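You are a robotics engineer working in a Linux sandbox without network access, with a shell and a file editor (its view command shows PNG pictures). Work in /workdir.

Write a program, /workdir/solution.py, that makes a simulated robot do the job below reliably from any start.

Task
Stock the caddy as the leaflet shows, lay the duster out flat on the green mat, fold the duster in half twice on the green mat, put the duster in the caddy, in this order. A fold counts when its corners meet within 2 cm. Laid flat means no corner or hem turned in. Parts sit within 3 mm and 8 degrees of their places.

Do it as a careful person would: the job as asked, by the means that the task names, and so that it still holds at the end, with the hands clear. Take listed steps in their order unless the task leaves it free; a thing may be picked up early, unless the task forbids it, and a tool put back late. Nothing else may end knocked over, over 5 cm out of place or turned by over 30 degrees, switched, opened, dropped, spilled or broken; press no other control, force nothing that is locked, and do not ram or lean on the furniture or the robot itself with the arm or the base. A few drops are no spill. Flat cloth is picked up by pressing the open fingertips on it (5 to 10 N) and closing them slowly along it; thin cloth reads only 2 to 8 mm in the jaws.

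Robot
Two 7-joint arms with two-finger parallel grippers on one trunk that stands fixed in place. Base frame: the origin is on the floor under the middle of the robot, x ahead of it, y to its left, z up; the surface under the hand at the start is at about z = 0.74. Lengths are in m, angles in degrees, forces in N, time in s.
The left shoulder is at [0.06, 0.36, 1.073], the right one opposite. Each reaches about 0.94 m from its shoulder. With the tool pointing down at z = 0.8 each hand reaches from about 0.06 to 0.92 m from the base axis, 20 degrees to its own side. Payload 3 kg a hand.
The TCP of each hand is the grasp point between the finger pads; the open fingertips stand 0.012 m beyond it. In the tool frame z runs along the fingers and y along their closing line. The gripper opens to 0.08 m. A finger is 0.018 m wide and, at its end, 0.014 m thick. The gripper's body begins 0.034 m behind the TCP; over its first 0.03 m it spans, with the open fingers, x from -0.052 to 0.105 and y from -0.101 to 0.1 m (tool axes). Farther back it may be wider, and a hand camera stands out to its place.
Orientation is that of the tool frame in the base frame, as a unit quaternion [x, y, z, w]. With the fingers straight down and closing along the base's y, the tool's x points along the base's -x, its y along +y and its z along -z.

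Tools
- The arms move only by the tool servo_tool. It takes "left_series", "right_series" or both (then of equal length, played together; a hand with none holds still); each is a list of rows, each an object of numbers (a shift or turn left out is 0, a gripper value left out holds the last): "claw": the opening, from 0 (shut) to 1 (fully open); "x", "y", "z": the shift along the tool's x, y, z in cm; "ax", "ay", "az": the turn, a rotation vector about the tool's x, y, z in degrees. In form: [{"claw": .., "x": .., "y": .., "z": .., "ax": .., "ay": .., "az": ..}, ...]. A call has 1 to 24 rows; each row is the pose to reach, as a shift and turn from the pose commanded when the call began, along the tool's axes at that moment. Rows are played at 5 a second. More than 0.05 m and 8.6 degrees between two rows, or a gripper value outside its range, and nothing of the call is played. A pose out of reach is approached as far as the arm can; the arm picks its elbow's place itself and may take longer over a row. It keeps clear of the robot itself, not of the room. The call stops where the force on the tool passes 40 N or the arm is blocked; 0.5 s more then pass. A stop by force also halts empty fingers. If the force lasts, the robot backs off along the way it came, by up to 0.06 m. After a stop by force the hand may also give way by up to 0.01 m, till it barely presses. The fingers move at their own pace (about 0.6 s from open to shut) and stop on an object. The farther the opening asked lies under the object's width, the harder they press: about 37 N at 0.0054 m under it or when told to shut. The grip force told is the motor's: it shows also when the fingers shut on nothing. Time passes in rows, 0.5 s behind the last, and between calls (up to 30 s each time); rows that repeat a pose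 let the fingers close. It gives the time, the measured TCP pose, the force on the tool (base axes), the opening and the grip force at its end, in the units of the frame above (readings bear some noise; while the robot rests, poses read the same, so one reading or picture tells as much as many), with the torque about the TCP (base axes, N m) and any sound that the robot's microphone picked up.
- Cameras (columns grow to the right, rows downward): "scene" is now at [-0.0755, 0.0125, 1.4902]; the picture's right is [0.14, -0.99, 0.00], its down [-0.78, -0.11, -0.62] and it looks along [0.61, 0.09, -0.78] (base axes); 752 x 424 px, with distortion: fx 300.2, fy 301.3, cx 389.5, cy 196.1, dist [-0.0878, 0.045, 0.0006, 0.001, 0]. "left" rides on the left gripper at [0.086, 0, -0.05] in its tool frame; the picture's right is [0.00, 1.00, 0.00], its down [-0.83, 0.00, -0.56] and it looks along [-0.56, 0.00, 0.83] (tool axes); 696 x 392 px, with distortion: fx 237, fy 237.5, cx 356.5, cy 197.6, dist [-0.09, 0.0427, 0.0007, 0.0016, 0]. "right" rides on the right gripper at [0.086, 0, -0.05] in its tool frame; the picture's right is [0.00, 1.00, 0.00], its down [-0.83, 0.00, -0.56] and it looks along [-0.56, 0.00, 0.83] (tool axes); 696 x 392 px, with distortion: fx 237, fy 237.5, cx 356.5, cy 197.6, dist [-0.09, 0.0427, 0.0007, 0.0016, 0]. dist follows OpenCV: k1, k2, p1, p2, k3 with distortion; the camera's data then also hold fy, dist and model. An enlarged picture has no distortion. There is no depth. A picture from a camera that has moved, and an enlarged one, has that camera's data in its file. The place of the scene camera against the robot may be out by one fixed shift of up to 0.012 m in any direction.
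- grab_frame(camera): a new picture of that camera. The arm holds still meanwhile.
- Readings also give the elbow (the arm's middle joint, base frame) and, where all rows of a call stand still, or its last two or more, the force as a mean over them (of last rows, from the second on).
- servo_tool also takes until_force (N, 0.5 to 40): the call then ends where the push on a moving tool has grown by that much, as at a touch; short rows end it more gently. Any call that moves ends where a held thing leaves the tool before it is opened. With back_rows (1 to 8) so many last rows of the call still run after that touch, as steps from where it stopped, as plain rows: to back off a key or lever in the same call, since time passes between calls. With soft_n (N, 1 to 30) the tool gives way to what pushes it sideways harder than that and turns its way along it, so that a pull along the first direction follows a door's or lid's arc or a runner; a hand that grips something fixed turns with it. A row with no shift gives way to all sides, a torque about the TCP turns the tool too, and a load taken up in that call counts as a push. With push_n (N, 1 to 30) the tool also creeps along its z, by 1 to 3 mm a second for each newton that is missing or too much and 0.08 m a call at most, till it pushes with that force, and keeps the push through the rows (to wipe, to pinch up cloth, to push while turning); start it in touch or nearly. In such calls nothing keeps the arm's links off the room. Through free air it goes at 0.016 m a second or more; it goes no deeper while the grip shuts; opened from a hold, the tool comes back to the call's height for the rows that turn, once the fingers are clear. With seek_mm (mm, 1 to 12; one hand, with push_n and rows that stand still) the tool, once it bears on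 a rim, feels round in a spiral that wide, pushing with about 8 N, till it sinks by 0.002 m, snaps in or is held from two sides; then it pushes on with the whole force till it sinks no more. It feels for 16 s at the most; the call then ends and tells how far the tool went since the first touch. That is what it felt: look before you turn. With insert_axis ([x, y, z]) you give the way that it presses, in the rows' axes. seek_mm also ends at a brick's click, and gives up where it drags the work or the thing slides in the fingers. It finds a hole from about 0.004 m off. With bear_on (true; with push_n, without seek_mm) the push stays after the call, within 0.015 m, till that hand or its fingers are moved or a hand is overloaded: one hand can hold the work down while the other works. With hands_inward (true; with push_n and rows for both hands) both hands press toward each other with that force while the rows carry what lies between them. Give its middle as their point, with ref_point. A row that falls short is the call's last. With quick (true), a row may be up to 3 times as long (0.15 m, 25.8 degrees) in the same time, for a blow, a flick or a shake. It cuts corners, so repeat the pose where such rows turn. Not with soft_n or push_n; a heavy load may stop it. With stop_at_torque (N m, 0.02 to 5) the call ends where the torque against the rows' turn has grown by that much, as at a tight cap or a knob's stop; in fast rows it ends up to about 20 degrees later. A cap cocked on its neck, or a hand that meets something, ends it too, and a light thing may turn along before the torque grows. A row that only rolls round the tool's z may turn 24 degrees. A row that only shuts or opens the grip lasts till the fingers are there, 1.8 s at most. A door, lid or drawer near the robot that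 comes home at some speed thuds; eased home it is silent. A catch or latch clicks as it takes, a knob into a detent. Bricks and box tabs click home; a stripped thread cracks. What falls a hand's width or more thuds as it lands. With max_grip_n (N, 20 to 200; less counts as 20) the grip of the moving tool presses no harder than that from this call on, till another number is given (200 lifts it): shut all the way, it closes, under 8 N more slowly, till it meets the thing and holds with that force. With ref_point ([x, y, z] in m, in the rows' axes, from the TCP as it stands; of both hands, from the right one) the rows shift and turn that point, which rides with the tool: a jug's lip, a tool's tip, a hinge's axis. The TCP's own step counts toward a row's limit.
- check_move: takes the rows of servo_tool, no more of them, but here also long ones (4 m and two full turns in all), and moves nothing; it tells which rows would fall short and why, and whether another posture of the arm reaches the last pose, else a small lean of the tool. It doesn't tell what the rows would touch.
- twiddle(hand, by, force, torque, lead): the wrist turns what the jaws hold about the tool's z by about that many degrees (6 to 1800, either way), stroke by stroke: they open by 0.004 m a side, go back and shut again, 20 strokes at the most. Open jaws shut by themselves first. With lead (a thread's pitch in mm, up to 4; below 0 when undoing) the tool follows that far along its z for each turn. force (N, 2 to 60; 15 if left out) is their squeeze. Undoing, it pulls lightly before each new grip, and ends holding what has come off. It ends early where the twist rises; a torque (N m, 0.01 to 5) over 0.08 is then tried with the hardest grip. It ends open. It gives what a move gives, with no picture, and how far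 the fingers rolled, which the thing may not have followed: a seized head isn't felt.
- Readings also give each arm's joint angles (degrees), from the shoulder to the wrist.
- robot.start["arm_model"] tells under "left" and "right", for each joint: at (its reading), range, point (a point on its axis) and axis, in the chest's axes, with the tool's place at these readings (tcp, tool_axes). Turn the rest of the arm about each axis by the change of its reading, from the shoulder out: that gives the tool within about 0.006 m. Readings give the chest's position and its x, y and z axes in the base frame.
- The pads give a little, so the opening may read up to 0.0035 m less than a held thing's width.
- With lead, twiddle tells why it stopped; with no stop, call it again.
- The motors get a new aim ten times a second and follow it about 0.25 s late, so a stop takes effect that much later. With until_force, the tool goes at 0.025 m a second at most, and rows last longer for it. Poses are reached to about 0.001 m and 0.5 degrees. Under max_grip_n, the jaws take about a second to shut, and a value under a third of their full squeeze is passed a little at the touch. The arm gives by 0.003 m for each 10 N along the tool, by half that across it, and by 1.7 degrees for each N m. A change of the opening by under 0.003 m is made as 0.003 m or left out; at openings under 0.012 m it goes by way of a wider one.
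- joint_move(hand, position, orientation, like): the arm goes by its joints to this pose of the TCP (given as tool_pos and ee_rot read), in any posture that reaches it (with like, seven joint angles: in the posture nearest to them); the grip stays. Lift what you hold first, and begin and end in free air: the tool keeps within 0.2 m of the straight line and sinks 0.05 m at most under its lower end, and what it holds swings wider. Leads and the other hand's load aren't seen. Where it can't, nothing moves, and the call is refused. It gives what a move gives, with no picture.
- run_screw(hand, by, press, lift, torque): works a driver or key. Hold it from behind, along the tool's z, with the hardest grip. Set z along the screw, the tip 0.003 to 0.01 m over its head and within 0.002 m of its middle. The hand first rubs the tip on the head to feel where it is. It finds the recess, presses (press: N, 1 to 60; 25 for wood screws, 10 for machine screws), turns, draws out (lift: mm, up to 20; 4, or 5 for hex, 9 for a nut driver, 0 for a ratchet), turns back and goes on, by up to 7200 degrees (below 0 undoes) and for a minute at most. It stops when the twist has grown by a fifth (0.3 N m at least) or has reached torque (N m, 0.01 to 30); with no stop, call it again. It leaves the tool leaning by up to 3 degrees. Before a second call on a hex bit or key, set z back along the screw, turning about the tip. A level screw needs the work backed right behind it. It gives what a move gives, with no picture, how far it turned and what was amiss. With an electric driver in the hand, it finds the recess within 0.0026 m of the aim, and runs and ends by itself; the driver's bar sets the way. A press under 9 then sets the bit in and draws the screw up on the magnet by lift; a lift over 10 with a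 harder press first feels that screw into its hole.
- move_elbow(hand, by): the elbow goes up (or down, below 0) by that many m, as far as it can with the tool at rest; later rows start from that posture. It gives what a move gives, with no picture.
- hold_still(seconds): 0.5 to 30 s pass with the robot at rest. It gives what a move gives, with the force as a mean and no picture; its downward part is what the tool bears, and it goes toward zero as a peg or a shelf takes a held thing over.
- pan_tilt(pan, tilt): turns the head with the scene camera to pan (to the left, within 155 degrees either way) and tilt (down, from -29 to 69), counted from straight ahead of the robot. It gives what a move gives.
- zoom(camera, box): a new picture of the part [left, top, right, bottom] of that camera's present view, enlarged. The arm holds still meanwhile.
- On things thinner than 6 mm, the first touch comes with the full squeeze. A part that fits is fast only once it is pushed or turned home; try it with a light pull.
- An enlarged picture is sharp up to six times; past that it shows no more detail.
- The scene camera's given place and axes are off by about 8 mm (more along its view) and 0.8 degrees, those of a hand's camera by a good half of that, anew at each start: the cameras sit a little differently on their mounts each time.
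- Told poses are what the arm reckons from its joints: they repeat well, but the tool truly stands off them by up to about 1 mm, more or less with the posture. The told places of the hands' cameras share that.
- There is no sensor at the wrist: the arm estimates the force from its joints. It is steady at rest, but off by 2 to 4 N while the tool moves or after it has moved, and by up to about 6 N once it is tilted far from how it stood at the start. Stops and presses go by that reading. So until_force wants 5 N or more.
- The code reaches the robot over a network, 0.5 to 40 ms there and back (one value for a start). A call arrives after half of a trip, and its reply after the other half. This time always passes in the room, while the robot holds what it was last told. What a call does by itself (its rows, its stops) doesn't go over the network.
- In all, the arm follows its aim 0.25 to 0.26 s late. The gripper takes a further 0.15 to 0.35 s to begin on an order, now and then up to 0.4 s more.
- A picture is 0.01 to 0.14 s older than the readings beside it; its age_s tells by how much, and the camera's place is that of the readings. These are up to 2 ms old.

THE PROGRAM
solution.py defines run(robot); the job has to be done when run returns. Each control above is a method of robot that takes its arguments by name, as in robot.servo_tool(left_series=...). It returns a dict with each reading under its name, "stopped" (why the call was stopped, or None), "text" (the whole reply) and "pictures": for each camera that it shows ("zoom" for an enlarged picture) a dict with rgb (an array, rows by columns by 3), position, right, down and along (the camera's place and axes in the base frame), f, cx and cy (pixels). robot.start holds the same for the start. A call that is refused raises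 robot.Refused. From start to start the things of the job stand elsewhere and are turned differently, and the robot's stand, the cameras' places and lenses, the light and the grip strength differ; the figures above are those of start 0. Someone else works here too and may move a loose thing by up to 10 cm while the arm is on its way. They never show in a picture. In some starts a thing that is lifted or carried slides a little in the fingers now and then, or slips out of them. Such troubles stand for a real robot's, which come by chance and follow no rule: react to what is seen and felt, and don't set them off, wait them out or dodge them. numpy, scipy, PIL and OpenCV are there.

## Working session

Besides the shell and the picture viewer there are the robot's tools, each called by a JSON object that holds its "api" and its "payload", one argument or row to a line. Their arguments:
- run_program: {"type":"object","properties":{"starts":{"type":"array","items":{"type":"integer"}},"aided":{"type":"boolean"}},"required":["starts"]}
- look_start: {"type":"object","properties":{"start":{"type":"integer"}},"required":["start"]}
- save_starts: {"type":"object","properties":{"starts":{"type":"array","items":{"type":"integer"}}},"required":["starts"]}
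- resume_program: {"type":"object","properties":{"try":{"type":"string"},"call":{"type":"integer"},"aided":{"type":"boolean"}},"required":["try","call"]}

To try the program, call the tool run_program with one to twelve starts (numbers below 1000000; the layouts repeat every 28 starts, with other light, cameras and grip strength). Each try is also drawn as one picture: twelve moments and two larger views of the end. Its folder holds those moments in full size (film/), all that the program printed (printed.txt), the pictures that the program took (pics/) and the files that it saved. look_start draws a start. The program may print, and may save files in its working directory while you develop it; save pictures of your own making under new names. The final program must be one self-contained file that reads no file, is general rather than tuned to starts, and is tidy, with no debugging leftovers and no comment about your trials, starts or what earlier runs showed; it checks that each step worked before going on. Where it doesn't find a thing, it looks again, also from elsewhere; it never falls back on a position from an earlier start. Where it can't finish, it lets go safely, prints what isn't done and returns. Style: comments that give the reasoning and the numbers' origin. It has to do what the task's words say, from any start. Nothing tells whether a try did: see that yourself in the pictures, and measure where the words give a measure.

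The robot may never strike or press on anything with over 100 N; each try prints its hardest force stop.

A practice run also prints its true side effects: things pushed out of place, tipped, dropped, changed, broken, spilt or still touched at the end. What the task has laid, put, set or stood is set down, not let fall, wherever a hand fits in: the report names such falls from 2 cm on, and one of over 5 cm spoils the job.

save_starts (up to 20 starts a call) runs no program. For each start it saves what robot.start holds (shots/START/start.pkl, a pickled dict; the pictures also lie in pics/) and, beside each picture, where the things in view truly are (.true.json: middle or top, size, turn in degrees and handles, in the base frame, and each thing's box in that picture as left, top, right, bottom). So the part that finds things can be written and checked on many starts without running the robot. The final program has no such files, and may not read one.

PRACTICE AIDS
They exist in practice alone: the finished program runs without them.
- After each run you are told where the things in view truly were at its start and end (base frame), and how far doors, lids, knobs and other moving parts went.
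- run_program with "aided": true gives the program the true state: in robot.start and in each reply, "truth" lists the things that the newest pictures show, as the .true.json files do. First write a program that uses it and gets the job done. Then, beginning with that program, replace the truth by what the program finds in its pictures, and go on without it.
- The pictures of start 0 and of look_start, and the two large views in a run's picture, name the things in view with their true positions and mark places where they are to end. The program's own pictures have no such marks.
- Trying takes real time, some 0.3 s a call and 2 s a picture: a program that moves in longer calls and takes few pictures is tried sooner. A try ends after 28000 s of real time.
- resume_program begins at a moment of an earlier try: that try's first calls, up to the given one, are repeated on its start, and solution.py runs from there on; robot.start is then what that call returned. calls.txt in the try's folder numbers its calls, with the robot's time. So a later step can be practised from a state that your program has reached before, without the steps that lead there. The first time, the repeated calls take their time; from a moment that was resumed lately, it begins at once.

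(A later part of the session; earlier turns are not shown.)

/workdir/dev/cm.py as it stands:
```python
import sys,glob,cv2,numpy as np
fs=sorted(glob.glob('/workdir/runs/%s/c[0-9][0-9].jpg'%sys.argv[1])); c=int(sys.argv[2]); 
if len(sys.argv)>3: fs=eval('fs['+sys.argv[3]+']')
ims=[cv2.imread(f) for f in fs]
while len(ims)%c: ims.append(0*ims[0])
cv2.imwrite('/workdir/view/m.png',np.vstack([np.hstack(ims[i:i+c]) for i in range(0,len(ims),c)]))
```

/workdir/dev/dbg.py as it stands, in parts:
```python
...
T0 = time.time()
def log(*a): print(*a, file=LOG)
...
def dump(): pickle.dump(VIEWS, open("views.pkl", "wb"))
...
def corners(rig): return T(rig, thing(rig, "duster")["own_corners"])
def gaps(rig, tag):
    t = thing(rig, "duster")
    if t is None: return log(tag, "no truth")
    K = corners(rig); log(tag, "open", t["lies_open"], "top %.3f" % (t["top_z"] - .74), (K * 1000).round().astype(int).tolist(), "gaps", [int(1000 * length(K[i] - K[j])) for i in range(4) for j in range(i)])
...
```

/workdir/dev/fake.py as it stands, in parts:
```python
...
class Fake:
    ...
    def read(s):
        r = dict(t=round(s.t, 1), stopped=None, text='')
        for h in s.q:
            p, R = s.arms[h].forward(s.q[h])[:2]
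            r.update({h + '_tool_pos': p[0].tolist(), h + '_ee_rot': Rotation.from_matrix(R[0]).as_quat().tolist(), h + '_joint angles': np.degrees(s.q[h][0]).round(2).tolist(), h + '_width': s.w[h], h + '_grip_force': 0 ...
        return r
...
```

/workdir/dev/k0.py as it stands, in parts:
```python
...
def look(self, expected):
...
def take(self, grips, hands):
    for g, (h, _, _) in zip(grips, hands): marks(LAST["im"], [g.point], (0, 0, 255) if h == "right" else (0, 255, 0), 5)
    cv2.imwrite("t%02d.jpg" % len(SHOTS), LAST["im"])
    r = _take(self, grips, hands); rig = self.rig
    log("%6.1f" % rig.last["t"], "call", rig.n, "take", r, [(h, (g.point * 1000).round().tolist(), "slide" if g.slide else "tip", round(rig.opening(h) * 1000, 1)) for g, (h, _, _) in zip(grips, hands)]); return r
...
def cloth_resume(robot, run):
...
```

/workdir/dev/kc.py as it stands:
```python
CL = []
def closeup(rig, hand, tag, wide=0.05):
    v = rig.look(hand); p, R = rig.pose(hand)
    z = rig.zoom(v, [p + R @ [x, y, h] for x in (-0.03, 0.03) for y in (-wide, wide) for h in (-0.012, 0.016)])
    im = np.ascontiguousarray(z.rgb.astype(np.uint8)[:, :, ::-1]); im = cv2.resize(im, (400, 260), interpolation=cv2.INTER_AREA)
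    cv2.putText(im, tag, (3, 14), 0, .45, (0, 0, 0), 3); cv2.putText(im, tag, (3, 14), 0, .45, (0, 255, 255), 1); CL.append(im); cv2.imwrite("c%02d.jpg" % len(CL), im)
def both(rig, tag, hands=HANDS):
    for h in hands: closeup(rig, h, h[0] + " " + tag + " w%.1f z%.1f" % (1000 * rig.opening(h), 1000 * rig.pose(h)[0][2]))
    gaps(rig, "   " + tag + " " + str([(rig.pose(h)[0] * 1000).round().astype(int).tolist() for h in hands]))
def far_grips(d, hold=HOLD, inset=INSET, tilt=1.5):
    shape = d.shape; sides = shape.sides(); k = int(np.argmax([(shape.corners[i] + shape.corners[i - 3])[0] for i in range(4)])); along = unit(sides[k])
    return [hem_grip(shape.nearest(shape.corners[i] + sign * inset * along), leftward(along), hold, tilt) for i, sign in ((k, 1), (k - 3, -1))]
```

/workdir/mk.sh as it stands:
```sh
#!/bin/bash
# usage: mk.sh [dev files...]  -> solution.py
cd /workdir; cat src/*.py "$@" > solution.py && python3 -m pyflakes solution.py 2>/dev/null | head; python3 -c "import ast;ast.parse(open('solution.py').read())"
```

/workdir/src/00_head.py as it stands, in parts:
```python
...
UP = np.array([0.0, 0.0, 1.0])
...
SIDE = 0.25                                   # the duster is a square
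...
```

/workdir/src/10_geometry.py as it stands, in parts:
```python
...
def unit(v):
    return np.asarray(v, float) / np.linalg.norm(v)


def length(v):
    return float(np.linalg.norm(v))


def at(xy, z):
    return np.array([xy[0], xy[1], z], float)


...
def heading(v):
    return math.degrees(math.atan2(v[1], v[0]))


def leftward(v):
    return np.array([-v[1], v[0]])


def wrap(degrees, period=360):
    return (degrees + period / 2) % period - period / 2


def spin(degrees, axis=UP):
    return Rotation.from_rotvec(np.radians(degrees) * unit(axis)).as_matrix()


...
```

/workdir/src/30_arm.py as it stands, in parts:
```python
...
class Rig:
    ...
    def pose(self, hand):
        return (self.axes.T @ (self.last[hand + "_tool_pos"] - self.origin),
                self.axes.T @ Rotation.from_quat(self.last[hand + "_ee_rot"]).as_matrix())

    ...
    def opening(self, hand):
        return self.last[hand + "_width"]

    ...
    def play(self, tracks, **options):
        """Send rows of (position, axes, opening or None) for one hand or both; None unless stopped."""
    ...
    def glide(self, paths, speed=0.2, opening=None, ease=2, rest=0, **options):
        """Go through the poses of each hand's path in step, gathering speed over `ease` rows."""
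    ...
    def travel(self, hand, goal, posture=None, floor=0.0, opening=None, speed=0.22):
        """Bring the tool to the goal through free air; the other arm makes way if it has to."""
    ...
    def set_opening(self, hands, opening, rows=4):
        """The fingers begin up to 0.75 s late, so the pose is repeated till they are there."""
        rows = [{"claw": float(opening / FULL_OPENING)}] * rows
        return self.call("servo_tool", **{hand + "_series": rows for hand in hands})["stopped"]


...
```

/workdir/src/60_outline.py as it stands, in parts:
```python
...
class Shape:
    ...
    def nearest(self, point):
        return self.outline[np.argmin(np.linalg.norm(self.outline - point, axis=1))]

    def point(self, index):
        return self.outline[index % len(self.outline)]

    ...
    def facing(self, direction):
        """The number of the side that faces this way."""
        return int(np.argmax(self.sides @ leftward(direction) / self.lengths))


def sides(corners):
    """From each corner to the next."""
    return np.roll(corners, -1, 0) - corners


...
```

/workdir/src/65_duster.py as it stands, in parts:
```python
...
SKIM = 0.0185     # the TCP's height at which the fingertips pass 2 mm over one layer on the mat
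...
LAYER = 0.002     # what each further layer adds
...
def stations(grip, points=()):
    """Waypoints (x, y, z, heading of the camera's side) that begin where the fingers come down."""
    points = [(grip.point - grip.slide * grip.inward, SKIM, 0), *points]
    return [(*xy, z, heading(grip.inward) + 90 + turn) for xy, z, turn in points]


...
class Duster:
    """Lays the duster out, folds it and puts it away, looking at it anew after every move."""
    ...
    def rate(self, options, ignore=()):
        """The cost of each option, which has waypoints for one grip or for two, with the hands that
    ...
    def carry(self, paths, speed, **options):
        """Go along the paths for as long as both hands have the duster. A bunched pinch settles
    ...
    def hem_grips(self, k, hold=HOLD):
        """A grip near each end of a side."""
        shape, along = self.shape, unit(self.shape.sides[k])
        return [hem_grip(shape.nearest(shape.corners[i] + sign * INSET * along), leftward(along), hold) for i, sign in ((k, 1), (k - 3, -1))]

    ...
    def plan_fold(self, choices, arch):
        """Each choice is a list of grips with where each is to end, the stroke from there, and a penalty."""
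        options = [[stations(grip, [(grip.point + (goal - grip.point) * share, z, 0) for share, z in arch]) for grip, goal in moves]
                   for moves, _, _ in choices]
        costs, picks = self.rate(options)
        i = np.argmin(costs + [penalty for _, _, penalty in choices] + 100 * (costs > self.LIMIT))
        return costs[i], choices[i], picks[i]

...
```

View /workdir/view/m.png

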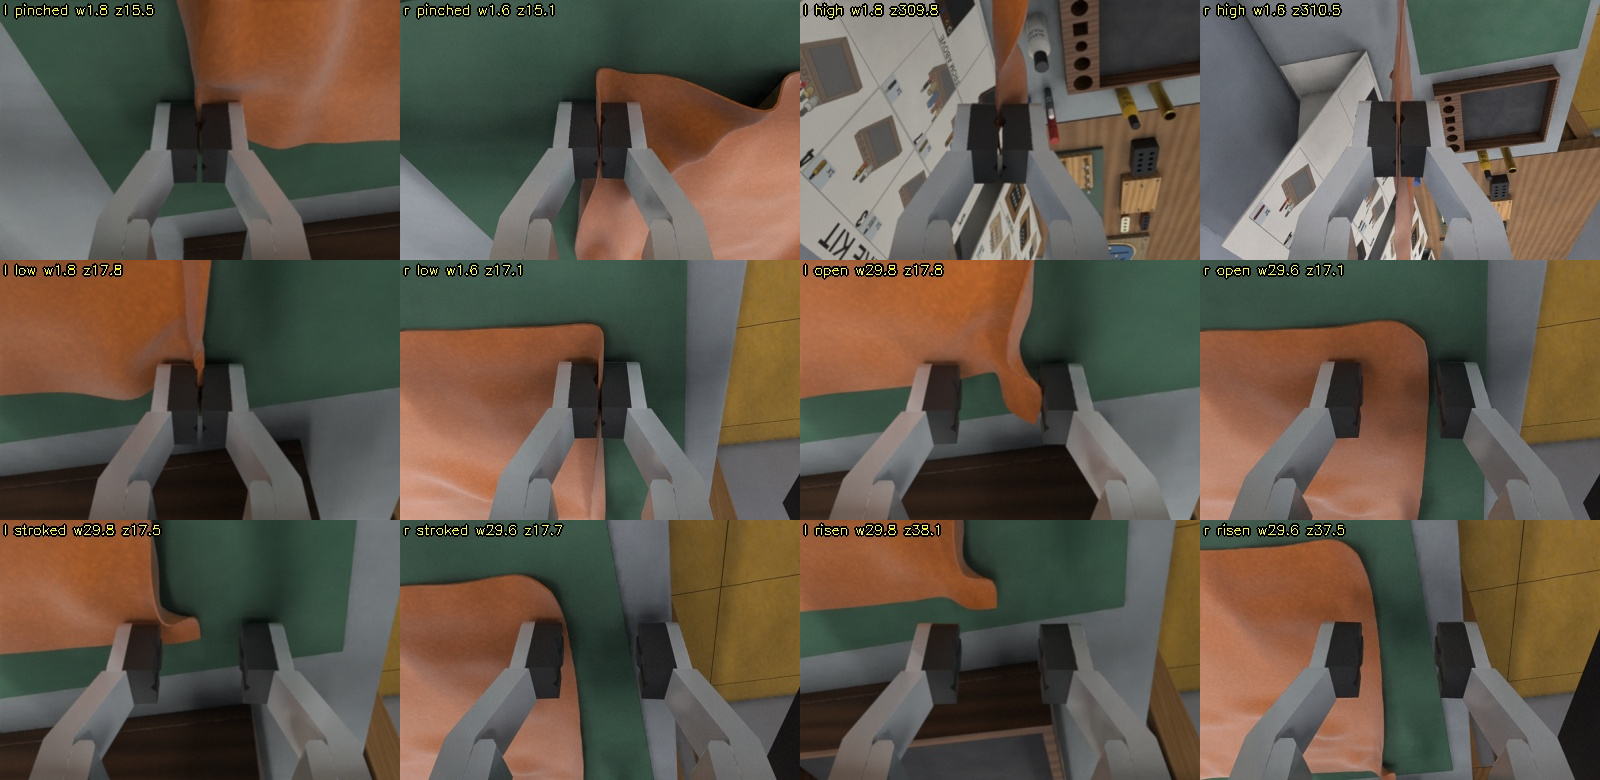

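```bash
cd /workdir && cat > dev/k10.py <<'E'
import os
def variant():
    for i in range(1000):
        try: os.mkdir("/workdir/ctr/%d" % i); return i
        except FileExistsError: pass
def far_k(d): return int(np.argmax(d.shape.middles[:, 0]))
def release(d, paths, onward, hold, h, opening, low, lean):
    rig = d.rig; hand = list(paths)[0]
    closeup(rig, hand, "end", 0.07); gaps(rig, "        held"); rig.set_opening(list(paths), opening); closeup(rig, hand, "open", 0.07); gaps(rig, "        open")
    ends = {k: p[-1] for k, p in paths.items()}; o = at(onward, 0)
    rig.glide({k: [(p + (opening / 2 + 0.02) * o, R)] for k, (p, R) in ends.items()}, 0.06, ease=1); closeup(rig, hand, "pushed", 0.07); gaps(rig, "        push")
    rig.glide({k: [(p + (opening / 2 + 0.02) * o + 0.1 * UP, R)] for k, (p, R) in ends.items()}, 0.15)
def test_lay(d, h=0.02, hold=0.026, opening=0.04, lean=0.6, e1=0.064, drag=0.04, pull=0.004):
    """far hem -> laid towards -x: dragged while high, slack at the end"""
    rig = d.rig; grips = d.hem_grips(far_k(d), hold); inward = grips[0].inward
    hang = SIDE - hold; goal = np.array([0.005 - SIDE / 2 + hold, 0.012]); span = length(grips[0].point - grips[1].point) + pull
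    turn = wrap(180 - heading(inward)); sides_ = [np.sign(g.point[1] - d.shape.middle[1]) for g in grips]
    prof = [(hang + drag, 0.15), (hang + drag, 0.29), (hang + drag, hang + 0.03), (hang + drag - 0.03, hang), (e1, 0.135), (e1 * 0.55, 0.07), (lean * h, SKIM + h)]
    option = [stations(g, [(goal + [b, s * span / 2], z, turn) for b, z in prof]) for g, s in zip(grips, sides_)]
    cost, picks = d.rate([option]); hands = picks[0]; log("cost", cost)
    if not d.take(grips, hands): return d.look([0, 0])
    paths = {k: p for k, p, _ in hands}; closeup(rig, hands[0][0], "pinched", 0.07); gaps(rig, "        pinched")
    d.carry({k: p[1:3] for k, p in paths.items()}, 0.15, ease=4, rest=4); d.carry({k: p[3:] for k, p in paths.items()}, 0.11, ease=3)
    release(d, paths, np.array([-1., 0]), hold, h, opening, SKIM, lean); d.look([0, 0])
def test_fold(d, h=0.02, hold=0.026, opening=0.04, lean=0.6, pull=0.003, top=0.085):
    rig, shape, k = d.rig, d.shape, far_k(d); along = -unit(shape.sides[k - 2]); onward = leftward(along)
    grips, middle = d.hem_grips(k, hold), shape.middles[k - 2] - (hold + lean * h) * onward; half = (length(grips[1].point - grips[0].point) + pull) / 2
    arch = [(0.06, 0.035), (0.3, top - 0.01), (0.5, top), (0.75, top - 0.012), (0.95, SKIM + LAYER + 0.012 + h), (1, SKIM + LAYER + h)]
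    cost, _, hands = d.plan_fold([([(g, middle + s * half * along) for g, s in zip(grips, (-1, 1))], None, 0)], arch)
    if not d.take(grips, hands): return d.look([0, 0])
    paths = {k: p for k, p, _ in hands}; closeup(rig, hands[0][0], "pinched", 0.07); gaps(rig, "        pinched")
    d.carry({k: p[1:] for k, p in paths.items()}, 0.1, ease=4)
    release(d, paths, onward, hold, h, opening, SKIM + LAYER, lean); d.look([0, 0]); d.folds = [onward]
def run(robot):
    try:
        V = variant(); line = open("/workdir/dev/variants.txt").read().split("\n")[V]; log("VARIANT", V, line); print("variant", V)
        rig, s = cloth_resume(robot, line.split("|")[0]); d = Duster(rig, s); d.look([0, 0.0])
        exec(line.split("|")[1])
    except Unfinished as e: log("UNFINISHED", e); print(e)
    finally: dump(); log("real %.0f" % (time.time() - T0))
E
cat > dev/variants.txt <<'E'
033_start14|test_lay(d, h=0.022); test_fold(d, h=0.022)
033_start14|test_lay(d, h=0.035, hold=0.022); test_fold(d, h=0.032, hold=0.022)
E
rm -rf ctr/* && ./mk.sh dev/dbg.py dev/k0.py dev/kc.py dev/k10.py
```

```text
(no output)
```

{"api": "resume_program", "payload": {
  "try": "033_start14",
  "call": 143,
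  "aided": true
}}

```text
start 14: the program ran to its end; ended at 412 s after 64 calls; force stops 0; side effects: none; picture: runs/053_start14/film.png
truly, at the start (base frame, m): graphite tube middle [0.66, 0.592, 0.767], turned -173.0 degrees; brass slide middle [0.458, 0.623, 0.77], turned -165.0 degrees; fret oil bottle middle [0.521, 0.616, 0.777], turned 9.0 degrees; string wax stick middle [0.66, 0.635, 0.774], turned -116.0 degrees; guitar polish bottle middle [0.664, 0.446, 0.785], turned -166.0 degrees; soundhole humidifier middle [0.707, 0.603, 0.777], turned 29.0 degrees; duster middle [0.775, 0.093, 0.754], its own corners [[0.725, 0.155, 0.741], [0.673, 0.104, 0.752], [0.881, 0.059, 0.741], [0.804, 0.184, 0.742]], 36% lying open; green mat top [0.487, 0.167, 0.742], turned 90.0 degrees; caddy top [0.472, 0.473, 0.746], turned 90.0 degrees; thumb nut middle [0.635, -0.21, 0.886], turned -90.0 degrees; burnt valve middle [0.635, -0.172, 0.829], turned -90.0 degrees; retainer bar middle [0.635, -0.21, 0.874], turned -90.0 degrees; burnt valve middle [0.635, -0.248, 0.829], turned -90.0 degrees; pickup cover middle [0.467, 0.818, 0.751], turned -90.0 degrees; amplifier chassis middle [0.67, -0.21, 0.815], turned -90.0 degrees
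truly, at the end (base frame, m): graphite tube middle [0.66, 0.592, 0.767], turned -173.0 degrees; brass slide middle [0.458, 0.623, 0.77], turned -165.0 degrees; fret oil bottle middle [0.521, 0.616, 0.777], turned 9.0 degrees; string wax stick middle [0.66, 0.635, 0.774], turned -116.0 degrees; guitar polish bottle middle [0.664, 0.446, 0.785], turned -166.0 degrees; soundhole humidifier middle [0.707, 0.603, 0.777], turned 29.0 degrees; duster middle [0.44, 0.169, 0.745], its own corners [[0.398, 0.292, 0.759], [0.401, 0.056, 0.757], [0.382, 0.044, 0.754], [0.374, 0.292, 0.743]], 50% lying open; green mat top [0.487, 0.167, 0.742], turned 90.0 degrees; caddy top [0.472, 0.473, 0.746], turned 90.0 degrees; small pickup ring middle [0.537, -0.7, 0.757], turned 0.0 degrees; caddy middle [0.497, 0.473, 0.755], turned -90.0 degrees; parts board middle [0.617, -0.7, 0.749], turned -90.0 degrees
variant 0
```

{"api": "resume_program", "payload": {
  "try": "033_start14",
  "call": 143,
  "aided": true
}}

```text
start 14: the program ran to its end; ended at 408 s after 63 calls; force stops 0; side effects: none; picture: runs/054_start14/film.png
truly, at the start (base frame, m): graphite tube middle [0.66, 0.592, 0.767], turned -173.0 degrees; brass slide middle [0.458, 0.623, 0.77], turned -165.0 degrees; fret oil bottle middle [0.521, 0.616, 0.777], turned 9.0 degrees; string wax stick middle [0.66, 0.635, 0.774], turned -116.0 degrees; guitar polish bottle middle [0.664, 0.446, 0.785], turned -166.0 degrees; soundhole humidifier middle [0.707, 0.603, 0.777], turned 29.0 degrees; duster middle [0.775, 0.093, 0.754], its own corners [[0.725, 0.155, 0.741], [0.673, 0.104, 0.752], [0.881, 0.059, 0.741], [0.804, 0.184, 0.742]], 36% lying open; green mat top [0.487, 0.167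, 0.742], turned 90.0 degrees; caddy top [0.472, 0.473, 0.746], turned 90.0 degrees; thumb nut middle [0.635, -0.21, 0.886], turned -90.0 degrees; burnt valve middle [0.635, -0.172, 0.829], turned -90.0 degrees; retainer bar middle [0.635, -0.21, 0.874], turned -90.0 degrees; burnt valve middle [0.635, -0.248, 0.829], turned -90.0 degrees; pickup cover middle [0.467, 0.818, 0.751], turned -90.0 degrees; amplifier chassis middle [0.67, -0.21, 0.815], turned -90.0 degrees
truly, at the end (base frame, m): graphite tube middle [0.66, 0.592, 0.767], turned -173.0 degrees; brass slide middle [0.458, 0.623, 0.77], turned -165.0 degrees; fret oil bottle middle [0.521, 0.616, 0.777], turned 9.0 degrees; string wax stick middle [0.66, 0.635, 0.774], turned -116.0 degrees; guitar polish bottle middle [0.664, 0.446, 0.785], turned -166.0 degrees; soundhole humidifier middle [0.707, 0.603, 0.777], turned 29.0 degrees; duster middle [0.439, 0.162, 0.744], its own corners [[0.397, 0.289, 0.76], [0.39, 0.048, 0.756], [0.372, 0.04, 0.748], [0.387, 0.294, 0.743]], 50% lying open; green mat top [0.487, 0.167, 0.742], turned 90.0 degrees; caddy top [0.472, 0.473, 0.746], turned 90.0 degrees; small pickup ring middle [0.537, -0.7, 0.757], turned 0.0 degrees; caddy middle [0.497, 0.473, 0.755], turned -90.0 degrees; parts board middle [0.617, -0.7, 0.749], turned -90.0 degrees
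variant 1
```

```bash
cd /workdir; cat runs/053_start14/log.txt runs/054_start14/log.txt | cut -c1-170; python3 dev/zv.py 400 1: 053_start14 054_start14; cp view/m.png view/a.png; python3 dev/cm.py 053_start14 4; cp view/m.png view/b.png;  python3 dev/cm.py 054_start14 4; python3 -c "
import cv2,numpy as np
cv2.imwrite('view/m.png',np.vstack([cv2.imread('view/%s.png'%k) for k in 'abm']))"
```

```text
VARIANT 0 033_start14|test_lay(d, h=0.022); test_fold(d, h=0.022)
 304.4 call 6 LOOK area 1.019 mid [ 5. 10.] sides [261. 258. 246. 249.] short [ 6.  7. 12.  2.] real 7
        truth open 0.97 top 0.017 [[-102, 148, 10], [-138, -95, 9], [108, -128, 3], [134, 113, 17]] gaps [245, 347, 248, 238, 342, 243]
cost [3.3692]
        pinch right True w 1.9 z 15.1 F [2. 0. 0.] open 34
        pinch left True w 1.6 z 15.4 F [ 3. -1.  2.] open 34
 332.4 call 17 take True [('right', [88.0, -105.0], 'slide', 1.9), ('left', [117.0, 102.0], 'slide', 1.6)]
        pinched open 0.89 top 0.019 [[-101, 148, 10], [-138, -95, 9], [87, -125, 7], [118, 106, 19]] gaps [245, 332, 226, 223, 324, 233]
        held open 0.87 top 0.043 [[136, 131, 5], [138, -118, 3], [-79, -115, 32], [-80, 122, 43]] gaps [249, 327, 218, 219, 326, 237]
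        open open 0.97 top 0.036 [[136, 131, 5], [138, -118, 3], [-109, -118, 14], [-99, 107, 36]] gaps [249, 349, 247, 238, 328, 226]
        push open 0.98 top 0.018 [[136, 131, 5], [138, -118, 3], [-109, -118, 14], [-118, 129, 3]] gaps [249, 349, 247, 254, 355, 247]
 356.4 call 35 LOOK area 1.026 mid [11.  9.] sides [254. 252. 250. 259.] short [3. 4. 1. 7.] real 109
        truth open 0.98 top 0.018 [[136, 131, 5], [138, -118, 3], [-109, -118, 14], [-118, 129, 3]] gaps [249, 349, 247, 254, 355, 247]
        plan fold cost 1.7 [('right', [131.0, -94.0], [-74.0, -92.0]), ('left', [124.0, 109.0], [-77.0, 113.0])]
        pinch right True w 1.8 z 15.3 F [2. 2. 2.] open 34
        pinch left True w 8.3 z 15.3 F [-1.  1.  3.] open 34
 393.6 call 47 take True [('right', [114.0, -94.0], 'slide', 1.8), ('left', [107.0, 108.0], 'slide', 8.3)]
        pinched open 0.9 top 0.019 [[110, 119, 4], [114, -109, 3], [-106, -124, 14], [-112, 124, 3]] gaps [228, 324, 220, 222, 325, 248]
        held open 0.5 top 0.040 [[-73, 124, 29], [-73, -109, 28], [-106, -124, 14], [-112, 124, 3]] gaps [233, 250, 38, 46, 237, 248]
        open open 0.5 top 0.029 [[-89, 124, 19], [-77, -108, 24], [-106, -124, 14], [-113, 124, 3]] gaps [232, 248, 34, 28, 235, 248]
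        push open 0.5 top 0.019 [[-89, 124, 19], [-87, -112, 17], [-106, -124, 14], [-113, 124, 3]] gaps [236, 248, 22, 28, 237, 248]
 412.3 call 64 LOOK area 0.514 mid [-48.   3.] sides [125. 259. 127. 254.] short [4. 1. 2. 4.] real 187
        truth open 0.5 top 0.019 [[-89, 124, 19], [-87, -112, 17], [-106, -124, 14], [-113, 124, 3]] gaps [236, 248, 22, 28, 237, 248]
real 187
VARIANT 1 033_start14|test_lay(d, h=0.035, hold=0.022); test_fold(d, h=0.032, hold=0.022)
 304.4 call 6 LOOK area 1.019 mid [ 5. 10.] sides [261. 258. 246. 249.] short [ 6.  7. 12.  2.] real 8
        truth open 0.97 top 0.017 [[-102, 148, 10], [-138, -95, 9], [108, -128, 3], [134, 113, 17]] gaps [245, 347, 248, 238, 342, 243]
cost [3.4885]
        pinch right True w 1.8 z 15.2 F [1. 1. 3.] open 30
        pinch left True w 5.8 z 16.6 F [ 4. -2.  4.] open 30
 336.7 call 17 take True [('right', [92.0, -105.0], 'slide', 1.8), ('left', [121.0, 102.0], 'slide', 5.8)]
        pinched open 0.91 top 0.020 [[-102, 148, 10], [-138, -95, 9], [89, -124, 12], [122, 111, 20]] gaps [245, 332, 228, 227, 331, 237]
        held open 0.89 top 0.054 [[148, 111, 6], [133, -137, 3], [-76, -113, 50], [-76, 128, 54]] gaps [248, 319, 215, 229, 341, 241]
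        open open 0.99 top 0.011 [[148, 111, 6], [133, -137, 3], [-120, -122, 8], [-106, 132, 3]] gaps [248, 355, 253, 254, 359, 254]
        push open 0.99 top 0.011 [[148, 111, 6], [133, -137, 3], [-120, -122, 8], [-106, 132, 3]] gaps [248, 355, 253, 254, 359, 254]
 360.3 call 35 LOOK area 1.041 mid [13. -2.] sides [257. 251. 252. 261.] short [2. 4. 1. 4.] real 111
        truth open 0.99 top 0.011 [[148, 111, 6], [133, -137, 3], [-120, -122, 8], [-106, 132, 3]] gaps [248, 355, 253, 254, 359, 254]
        plan fold cost 5.6 [('right', [129.0, -113.0], [-78.0, -98.0]), ('left', [137.0, 91.0], [-67.0, 108.0])]
        pinch right True w 1.8 z 15.2 F [1. 2. 2.] open 30
        pinch left True w 1.8 z 15.4 F [ 1. -3.  2.] open 30
 388.0 call 46 take True [('right', [114.0, -112.0], 'slide', 1.8), ('left', [122.0, 91.0], 'slide', 1.8)]
        pinched open 0.91 top 0.018 [[123, 103, 3], [113, -128, 2], [-115, -129, 9], [-100, 126, 3]] gaps [231, 331, 228, 224, 332, 255]
        held open 0.5 top 0.051 [[-66, 118, 39], [-78, -114, 39], [-115, -128, 9], [-100, 126, 3]] gaps [232, 252, 49, 50, 243, 254]
        open open 0.5 top 0.020 [[-90, 121, 20], [-98, -120, 16], [-116, -128, 8], [-100, 126, 3]] gaps [241, 250, 21, 20, 246, 254]
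        push open 0.5 top 0.020 [[-90, 121, 20], [-98, -120, 16], [-116, -128, 8], [-100, 126, 3]] gaps [241, 250, 21, 20, 246, 254]
 408.1 call 63 LOOK area 0.526 mid [-46.  -5.] sides [127. 257. 128. 261.] short [4. 1. 2. 2.] real 193
        truth open 0.5 top 0.020 [[-90, 121, 20], [-98, -120, 16], [-116, -128, 8], [-100, 126, 3]] gaps [241, 250, 21, 20, 246, 254]
real 193
```

View /workdir/view/m.png

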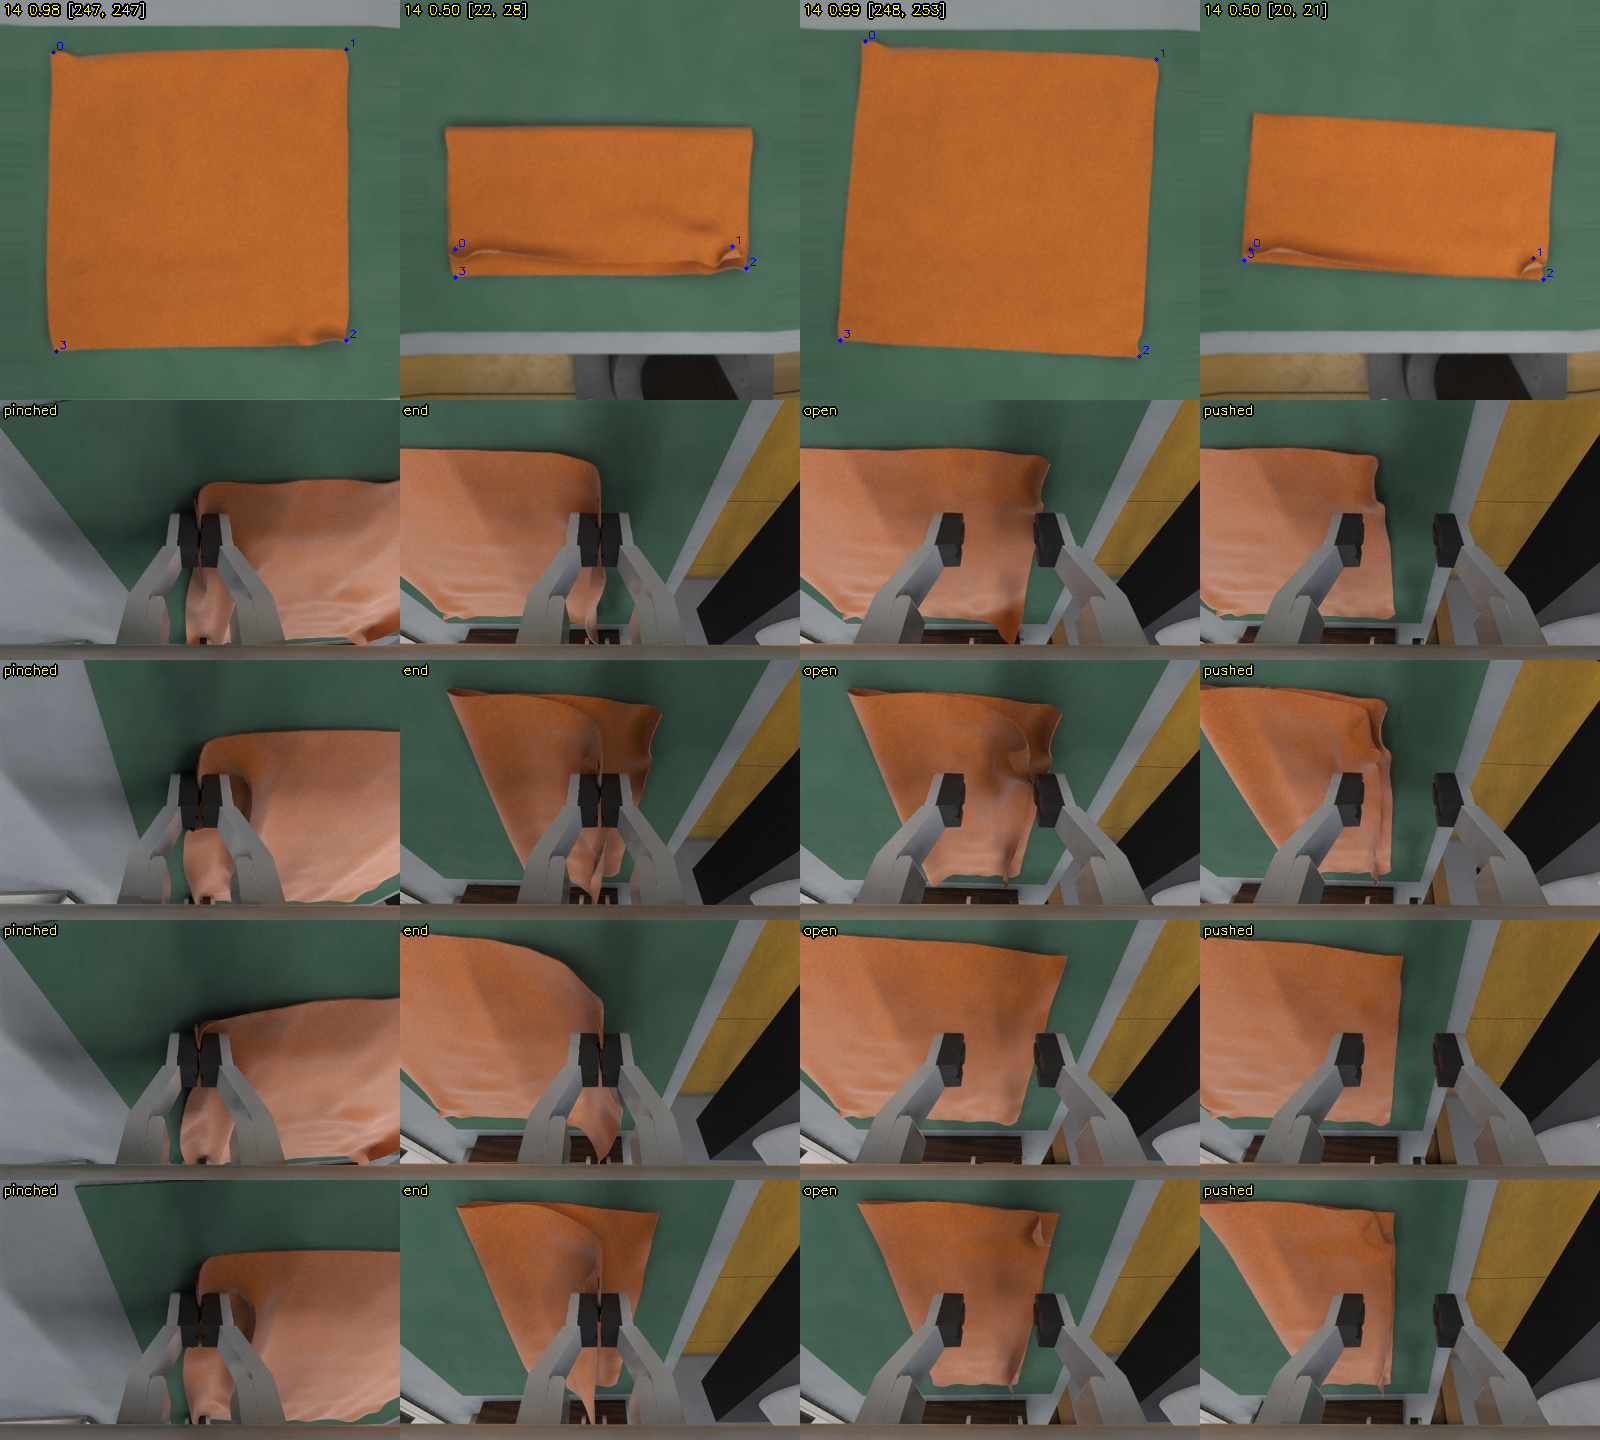

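```bash
cd /workdir && cat >> dev/k10.py <<'E'
def scoop(d, k, share, prof, opening=0.05, speed=0.03):
    """outer pad face follows prof: (mm inward from the edge, mm up)"""
    rig, shape = d.rig, d.shape; inward = leftward(unit(shape.sides[k])); edge = shape.nearest(shape.corners[k] + share * shape.sides[k])
    tcp = lambda u, w: (edge + (u / 1000 + opening / 2) * inward, 0.0142 + w / 1000)
    pts = [tcp(-7, 60), tcp(-7, 0)] + [tcp(*a) for a in prof]
    cost, picks = d.rate([[[(*xy, z, heading(inward) + 90) for xy, z in pts]]]); (hand, path, q), = picks[0]
    path = [(p + 0.001 * UP, spin(-1.5, at(leftward(inward), 0)) @ R) for p, R in path]
    rig.travel(hand, path[0], q, opening=opening); rig.glide({hand: [(path[1][0] + 0.012 * UP, path[1][1])]}, 0.1); rig.glide({hand: [path[1]]}, 0.02, ease=1)
    top = 2 + int(np.argmax([w for _, w in prof]))
    rig.glide({hand: path[2:top + 1]}, speed, ease=1); closeup(rig, hand, "top %s" % prof[:top - 1], 0.05)
    rig.glide({hand: path[top + 1:]}, speed, ease=1); closeup(rig, hand, "down", 0.05)
    p, R = path[-1]; rig.play({hand: [(p - at((opening - o) / 2 * inward, 0) * 0.5, R, o) for o in (0.04, 0.03, 0.02, 0.01, 0.005, 0, 0, 0, 0, 0)]}); closeup(rig, hand, "shut %.1f" % (1000 * rig.opening(hand)), 0.05)
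    rig.set_opening([hand], 0.04); rig.glide({hand: [(rig.pose(hand)[0] + 0.03 * UP, R)]}, 0.1); closeup(rig, hand, "left", 0.05); rig.glide({hand: [(rig.pose(hand)[0] + 0.07 * UP, R)]}, 0.1)
E
cat > dev/variants.txt <<'E'
033_start14|r, l, f = [d.shape.facing(np.array(v)) for v in ([0, -1], [0, 1], [1, 0])]; scoop(d, r, 0.85, [(4, 0), (7, 10), (13, 20), (22, 26), (26, 0)]); scoop(d, r, 0.35, [(6, 0), (12, 12), (22, 22), (30, 24), (30, 0)]); scoop(d, l, 0.5, [(3, 0), (5, 8), (10, 15), (15, 16), (18, 0)]); scoop(d, f, 0.55, [(8, 0), (10, 14), (18, 28), (30, 36), (34, 0)])
E
rm -rf ctr/* && ./mk.sh dev/dbg.py dev/k0.py dev/kc.py dev/k10.py
```

```text
(no output)
```

{"api": "resume_program", "payload": {
  "try": "033_start14",
  "call": 143,
  "aided": true
}}

```text
start 14: the program ran to its end; ended at 426 s after 93 calls; force stops 0; side effects: none; picture: runs/055_start14/film.png
truly, at the start (base frame, m): graphite tube middle [0.66, 0.592, 0.767], turned -173.0 degrees; brass slide middle [0.458, 0.623, 0.77], turned -165.0 degrees; fret oil bottle middle [0.521, 0.616, 0.777], turned 9.0 degrees; string wax stick middle [0.66, 0.635, 0.774], turned -116.0 degrees; guitar polish bottle middle [0.664, 0.446, 0.785], turned -166.0 degrees; soundhole humidifier middle [0.707, 0.603, 0.777], turned 29.0 degrees; duster middle [0.775, 0.093, 0.754], its own corners [[0.725, 0.155, 0.741], [0.673, 0.104, 0.752], [0.881, 0.059, 0.741], [0.804, 0.184, 0.742]], 36% lying open; green mat top [0.487, 0.167, 0.742], turned 90.0 degrees; caddy top [0.472, 0.473, 0.746], turned 90.0 degrees; thumb nut middle [0.635, -0.21, 0.886], turned -90.0 degrees; burnt valve middle [0.635, -0.172, 0.829], turned -90.0 degrees; retainer bar middle [0.635, -0.21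, 0.874], turned -90.0 degrees; burnt valve middle [0.635, -0.248, 0.829], turned -90.0 degrees; pickup cover middle [0.467, 0.818, 0.751], turned -90.0 degrees; amplifier chassis middle [0.67, -0.21, 0.815], turned -90.0 degrees
truly, at the end (base frame, m): graphite tube middle [0.66, 0.592, 0.767], turned -173.0 degrees; brass slide middle [0.458, 0.623, 0.77], turned -165.0 degrees; fret oil bottle middle [0.521, 0.616, 0.777], turned 9.0 degrees; string wax stick middle [0.66, 0.635, 0.774], turned -116.0 degrees; guitar polish bottle middle [0.664, 0.446, 0.785], turned -166.0 degrees; soundhole humidifier middle [0.707, 0.603, 0.777], turned 29.0 degrees; duster middle [0.5, 0.168, 0.745], its own corners [[0.403, 0.309, 0.752], [0.371, 0.069, 0.749], [0.583, 0.021, 0.743], [0.634, 0.257, 0.757]], 88% lying open; green mat top [0.487, 0.167, 0.742], turned 90.0 degrees; caddy top [0.472, 0.473, 0.746], turned 90.0 degrees; caddy middle [0.497, 0.473, 0.755], turned -90.0 degrees; burnt valve middle [0.635, -0.172, 0.829], turned -90.0 degrees; leaflet middle [0.841, 0.46, 0.873], turned -90.0 degrees; retainer bar middle [0.635, -0.21, 0.874], turned -90.0 degrees; small pickup ring middle [0.537, -0.7, 0.757], turned 0.0 degrees; thumb nut middle [0.635, -0.21, 0.886], turned -90.0 degrees; amplifier chassis middle [0.67, -0.21, 0.815], turned -90.0 degrees
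variant 0
```

```bash
cd /workdir; cat runs/055_start14/log.txt | cut -c1-170; python3 dev/cm.py 055_start14 4
```

```text
VARIANT 0 033_start14|r, l, f = [d.shape.facing(np.array(v)) for v in ([0, -1], [0, 1], [1, 0])]; scoop(d, r, 0.85, [(4, 0), (7, 10), (13, 20), (22, 26), (26, 0)]); scoop
 304.4 call 6 LOOK area 1.019 mid [ 6. 10.] sides [261. 258. 246. 249.] short [ 6.  7. 12.  2.] real 6
        truth open 0.97 top 0.017 [[-102, 148, 10], [-138, -95, 9], [108, -128, 3], [134, 113, 17]] gaps [245, 347, 248, 238, 342, 243]
   call 45 servo_tool | right hand out of reach, approached as far as the arm can: row 11 (row 11: the arm would meet the other arm; short by 0.012 m and 0.0 degrees) [('
        model gap 0.024 [([-49.0, -66.0, 115.0], [12.1, 9.9, 21.2, 144.8, -11.0, 27.2, 35.0]), ([19.0, 91.0, 352.0], [31.3, 67.1, 81.5, 37.3, -70.3, 103.6, 75.3])]
   call 46 servo_tool | left hand out of reach, approached as far as the arm can: row 3 (row 3: the arm would meet the other arm; short by 0.01 m and 1.0 degrees) [('left
        model gap -0.026 [([-57.0, 13.0, 154.0], [97.2, -11.5, -74.3, 152.7, -23.4, 33.2, 48.6]), ([20.0, 90.0, 352.0], [31.1, 67.1, 81.6, 37.6, -70.3, 103.5, 75.3])]
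   call 48 servo_tool | right hand out of reach, approached as far as the arm can: row 2 (row 2: the arm is stretched; short by 0.012 m and 0.0 degrees) [('left', [-67.0,
   call 49 servo_tool | left hand out of reach, approached as far as the arm can: row 2 (row 2: the arm would meet the other arm; short by 0.036 m and 4.0 degrees) [('lef
        model gap -0.023 [([-54.0, 23.0, 171.0], [27.8, -6.5, -3.3, 153.3, -2.9, 33.9, 35.5]), ([22.0, 94.0, 355.0], [39.3, 67.9, 77.4, 24.5, -70.1, 105.3, 70.1])]
   call 50 servo_tool | right hand out of reach, approached as far as the arm can: row 1 (row 1: the arm is stretched; short by 0.005 m and 0.0 degrees) [('left', [-58.0,
   call 51 servo_tool | left hand out of reach, approached as far as the arm can: row 1 (row 1: the arm would meet the other arm; short by 0.01 m and 0.0 degrees) [('left
        model gap -0.018 [([-58.0, 19.0, 184.0], [28.0, -8.8, -2.8, 153.4, -2.9, 36.1, 36.0]), ([22.0, 93.0, 355.0], [39.2, 67.9, 77.3, 24.6, -70.0, 105.3, 70.1])]
   call 52 servo_tool | right hand out of reach, approached as far as the arm can: row 1 (row 1: the arm would meet the other arm; short by 0.012 m and 0.0 degrees) [('ri
        model gap -0.019 [([-58.0, 19.0, 184.0], [28.0, -8.7, -2.8, 153.4, -2.9, 36.1, 36.0]), ([22.0, 94.0, 356.0], [39.2, 67.7, 77.1, 24.7, -69.7, 105.2, 70.2])]
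   call 53 servo_tool | left hand out of reach, approached as far as the arm can: row 1 (row 1: the arm would meet the other arm; short by 0.02 m and 0.0 degrees) [('left
        model gap -0.019 [([-58.0, 19.0, 184.0], [28.0, -8.7, -2.8, 153.4, -2.9, 36.1, 36.0]), ([22.0, 94.0, 356.0], [39.2, 67.7, 77.1, 24.7, -69.8, 105.2, 70.2])]
   call 54 servo_tool | right hand out of reach, approached as far as the arm can: row 1 (row 1: the arm is stretched; short by 0.006 m and 0.0 degrees) [('left', [-61.0,
   call 55 servo_tool | left hand out of reach, approached as far as the arm can: row 2 (row 2: the arm would meet the other arm; short by 0.024 m and 1.0 degrees) [('lef
        model gap -0.025 [([-63.0, 17.0, 218.0], [-6.5, -16.8, 33.8, 152.6, 11.4, 42.7, 26.6]), ([21.0, 94.0, 356.0], [39.1, 67.4, 76.0, 25.2, -69.0, 105.1, 70.3])]
   call 56 servo_tool | right hand out of reach, approached as far as the arm can: row 1 (row 1: the arm is stretched; short by 0.005 m and 0.0 degrees) [('left', [-67.0,
   call 57 servo_tool | left hand out of reach, approached as far as the arm can: row 1 (row 1: the arm would meet the other arm; short by 0.007 m and 2.0 degrees) [('lef
        model gap -0.029 [([-70.0, 19.0, 225.0], [-5.8, -19.1, 33.1, 153.2, 13.0, 44.6, 27.4]), ([22.0, 94.0, 356.0], [39.2, 67.2, 75.1, 25.1, -68.1, 104.8, 70.2])]
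   call 58 servo_tool | right hand out of reach, approached as far as the arm can: row 1 (row 1: the arm would meet the other arm; short by 0.005 m and 0.0 degrees) [('ri
        model gap -0.026 [([-70.0, 19.0, 225.0], [-5.8, -19.1, 33.1, 153.2, 13.0, 44.6, 27.4]), ([15.0, 97.0, 358.0], [36.8, 66.2, 75.7, 29.9, -67.0, 104.2, 72.6])]
   call 59 servo_tool | right hand out of reach, approached as far as the arm can: row 1 (row 1: the arm would meet the other arm; short by 0.007 m and 0.0 degrees) [('ri
        model gap -0.026 [([-70.0, 19.0, 225.0], [-5.8, -19.0, 33.2, 153.2, 13.0, 44.6, 27.4]), ([14.0, 97.0, 356.0], [35.8, 66.1, 76.0, 31.5, -66.8, 103.6, 73.2])]
   call 60 servo_tool | right hand out of reach, approached as far as the arm can: row 2 (row 2: the arm would meet the other arm; short by 0.006 m and 0.0 degrees) [('ri
        model gap -0.027 [([-70.0, 19.0, 225.0], [-5.8, -19.0, 33.2, 153.2, 13.0, 44.6, 27.4]), ([14.0, 98.0, 355.0], [35.8, 66.2, 76.0, 31.7, -66.8, 103.5, 73.3])]
   call 61 servo_tool | right hand out of reach, approached as far as the arm can: row 1 (row 1: the arm would meet the other arm; short by 0.006 m and 0.0 degrees) [('ri
        model gap -0.027 [([-70.0, 19.0, 225.0], [-5.8, -19.0, 33.2, 153.2, 13.0, 44.6, 27.4]), ([14.0, 98.0, 355.0], [35.8, 66.2, 76.0, 31.7, -66.8, 103.5, 73.3])]
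   call 64 servo_tool | right hand out of reach, approached as far as the arm can: row 1 (row 1: the arm would meet the other arm; short by 0.006 m and 0.0 degrees) [('ri
        model gap -0.027 [([-70.0, 19.0, 225.0], [-5.8, -19.0, 33.2, 153.2, 13.0, 44.6, 27.4]), ([14.0, 98.0, 355.0], [35.8, 66.2, 76.0, 31.7, -66.8, 103.5, 73.3])]
   call 70 servo_tool | right hand out of reach, approached as far as the arm can: row 2 (row 2: the arm is stretched; short by 0.011 m and 0.0 degrees) [('right', [14.0,
   call 73 servo_tool | right hand out of reach, approached as far as the arm can: row 1 (row 1: the arm would meet the other arm; short by 0.005 m and 0.0 degrees) [('ri
        model gap -0.024 [([-70.0, 20.0, 225.0], [-5.8, -19.2, 33.1, 153.3, 13.1, 44.6, 27.2]), ([14.0, 95.0, 362.0], [38.8, 65.8, 73.0, 26.7, -64.8, 104.9, 71.2])]
real 148
```

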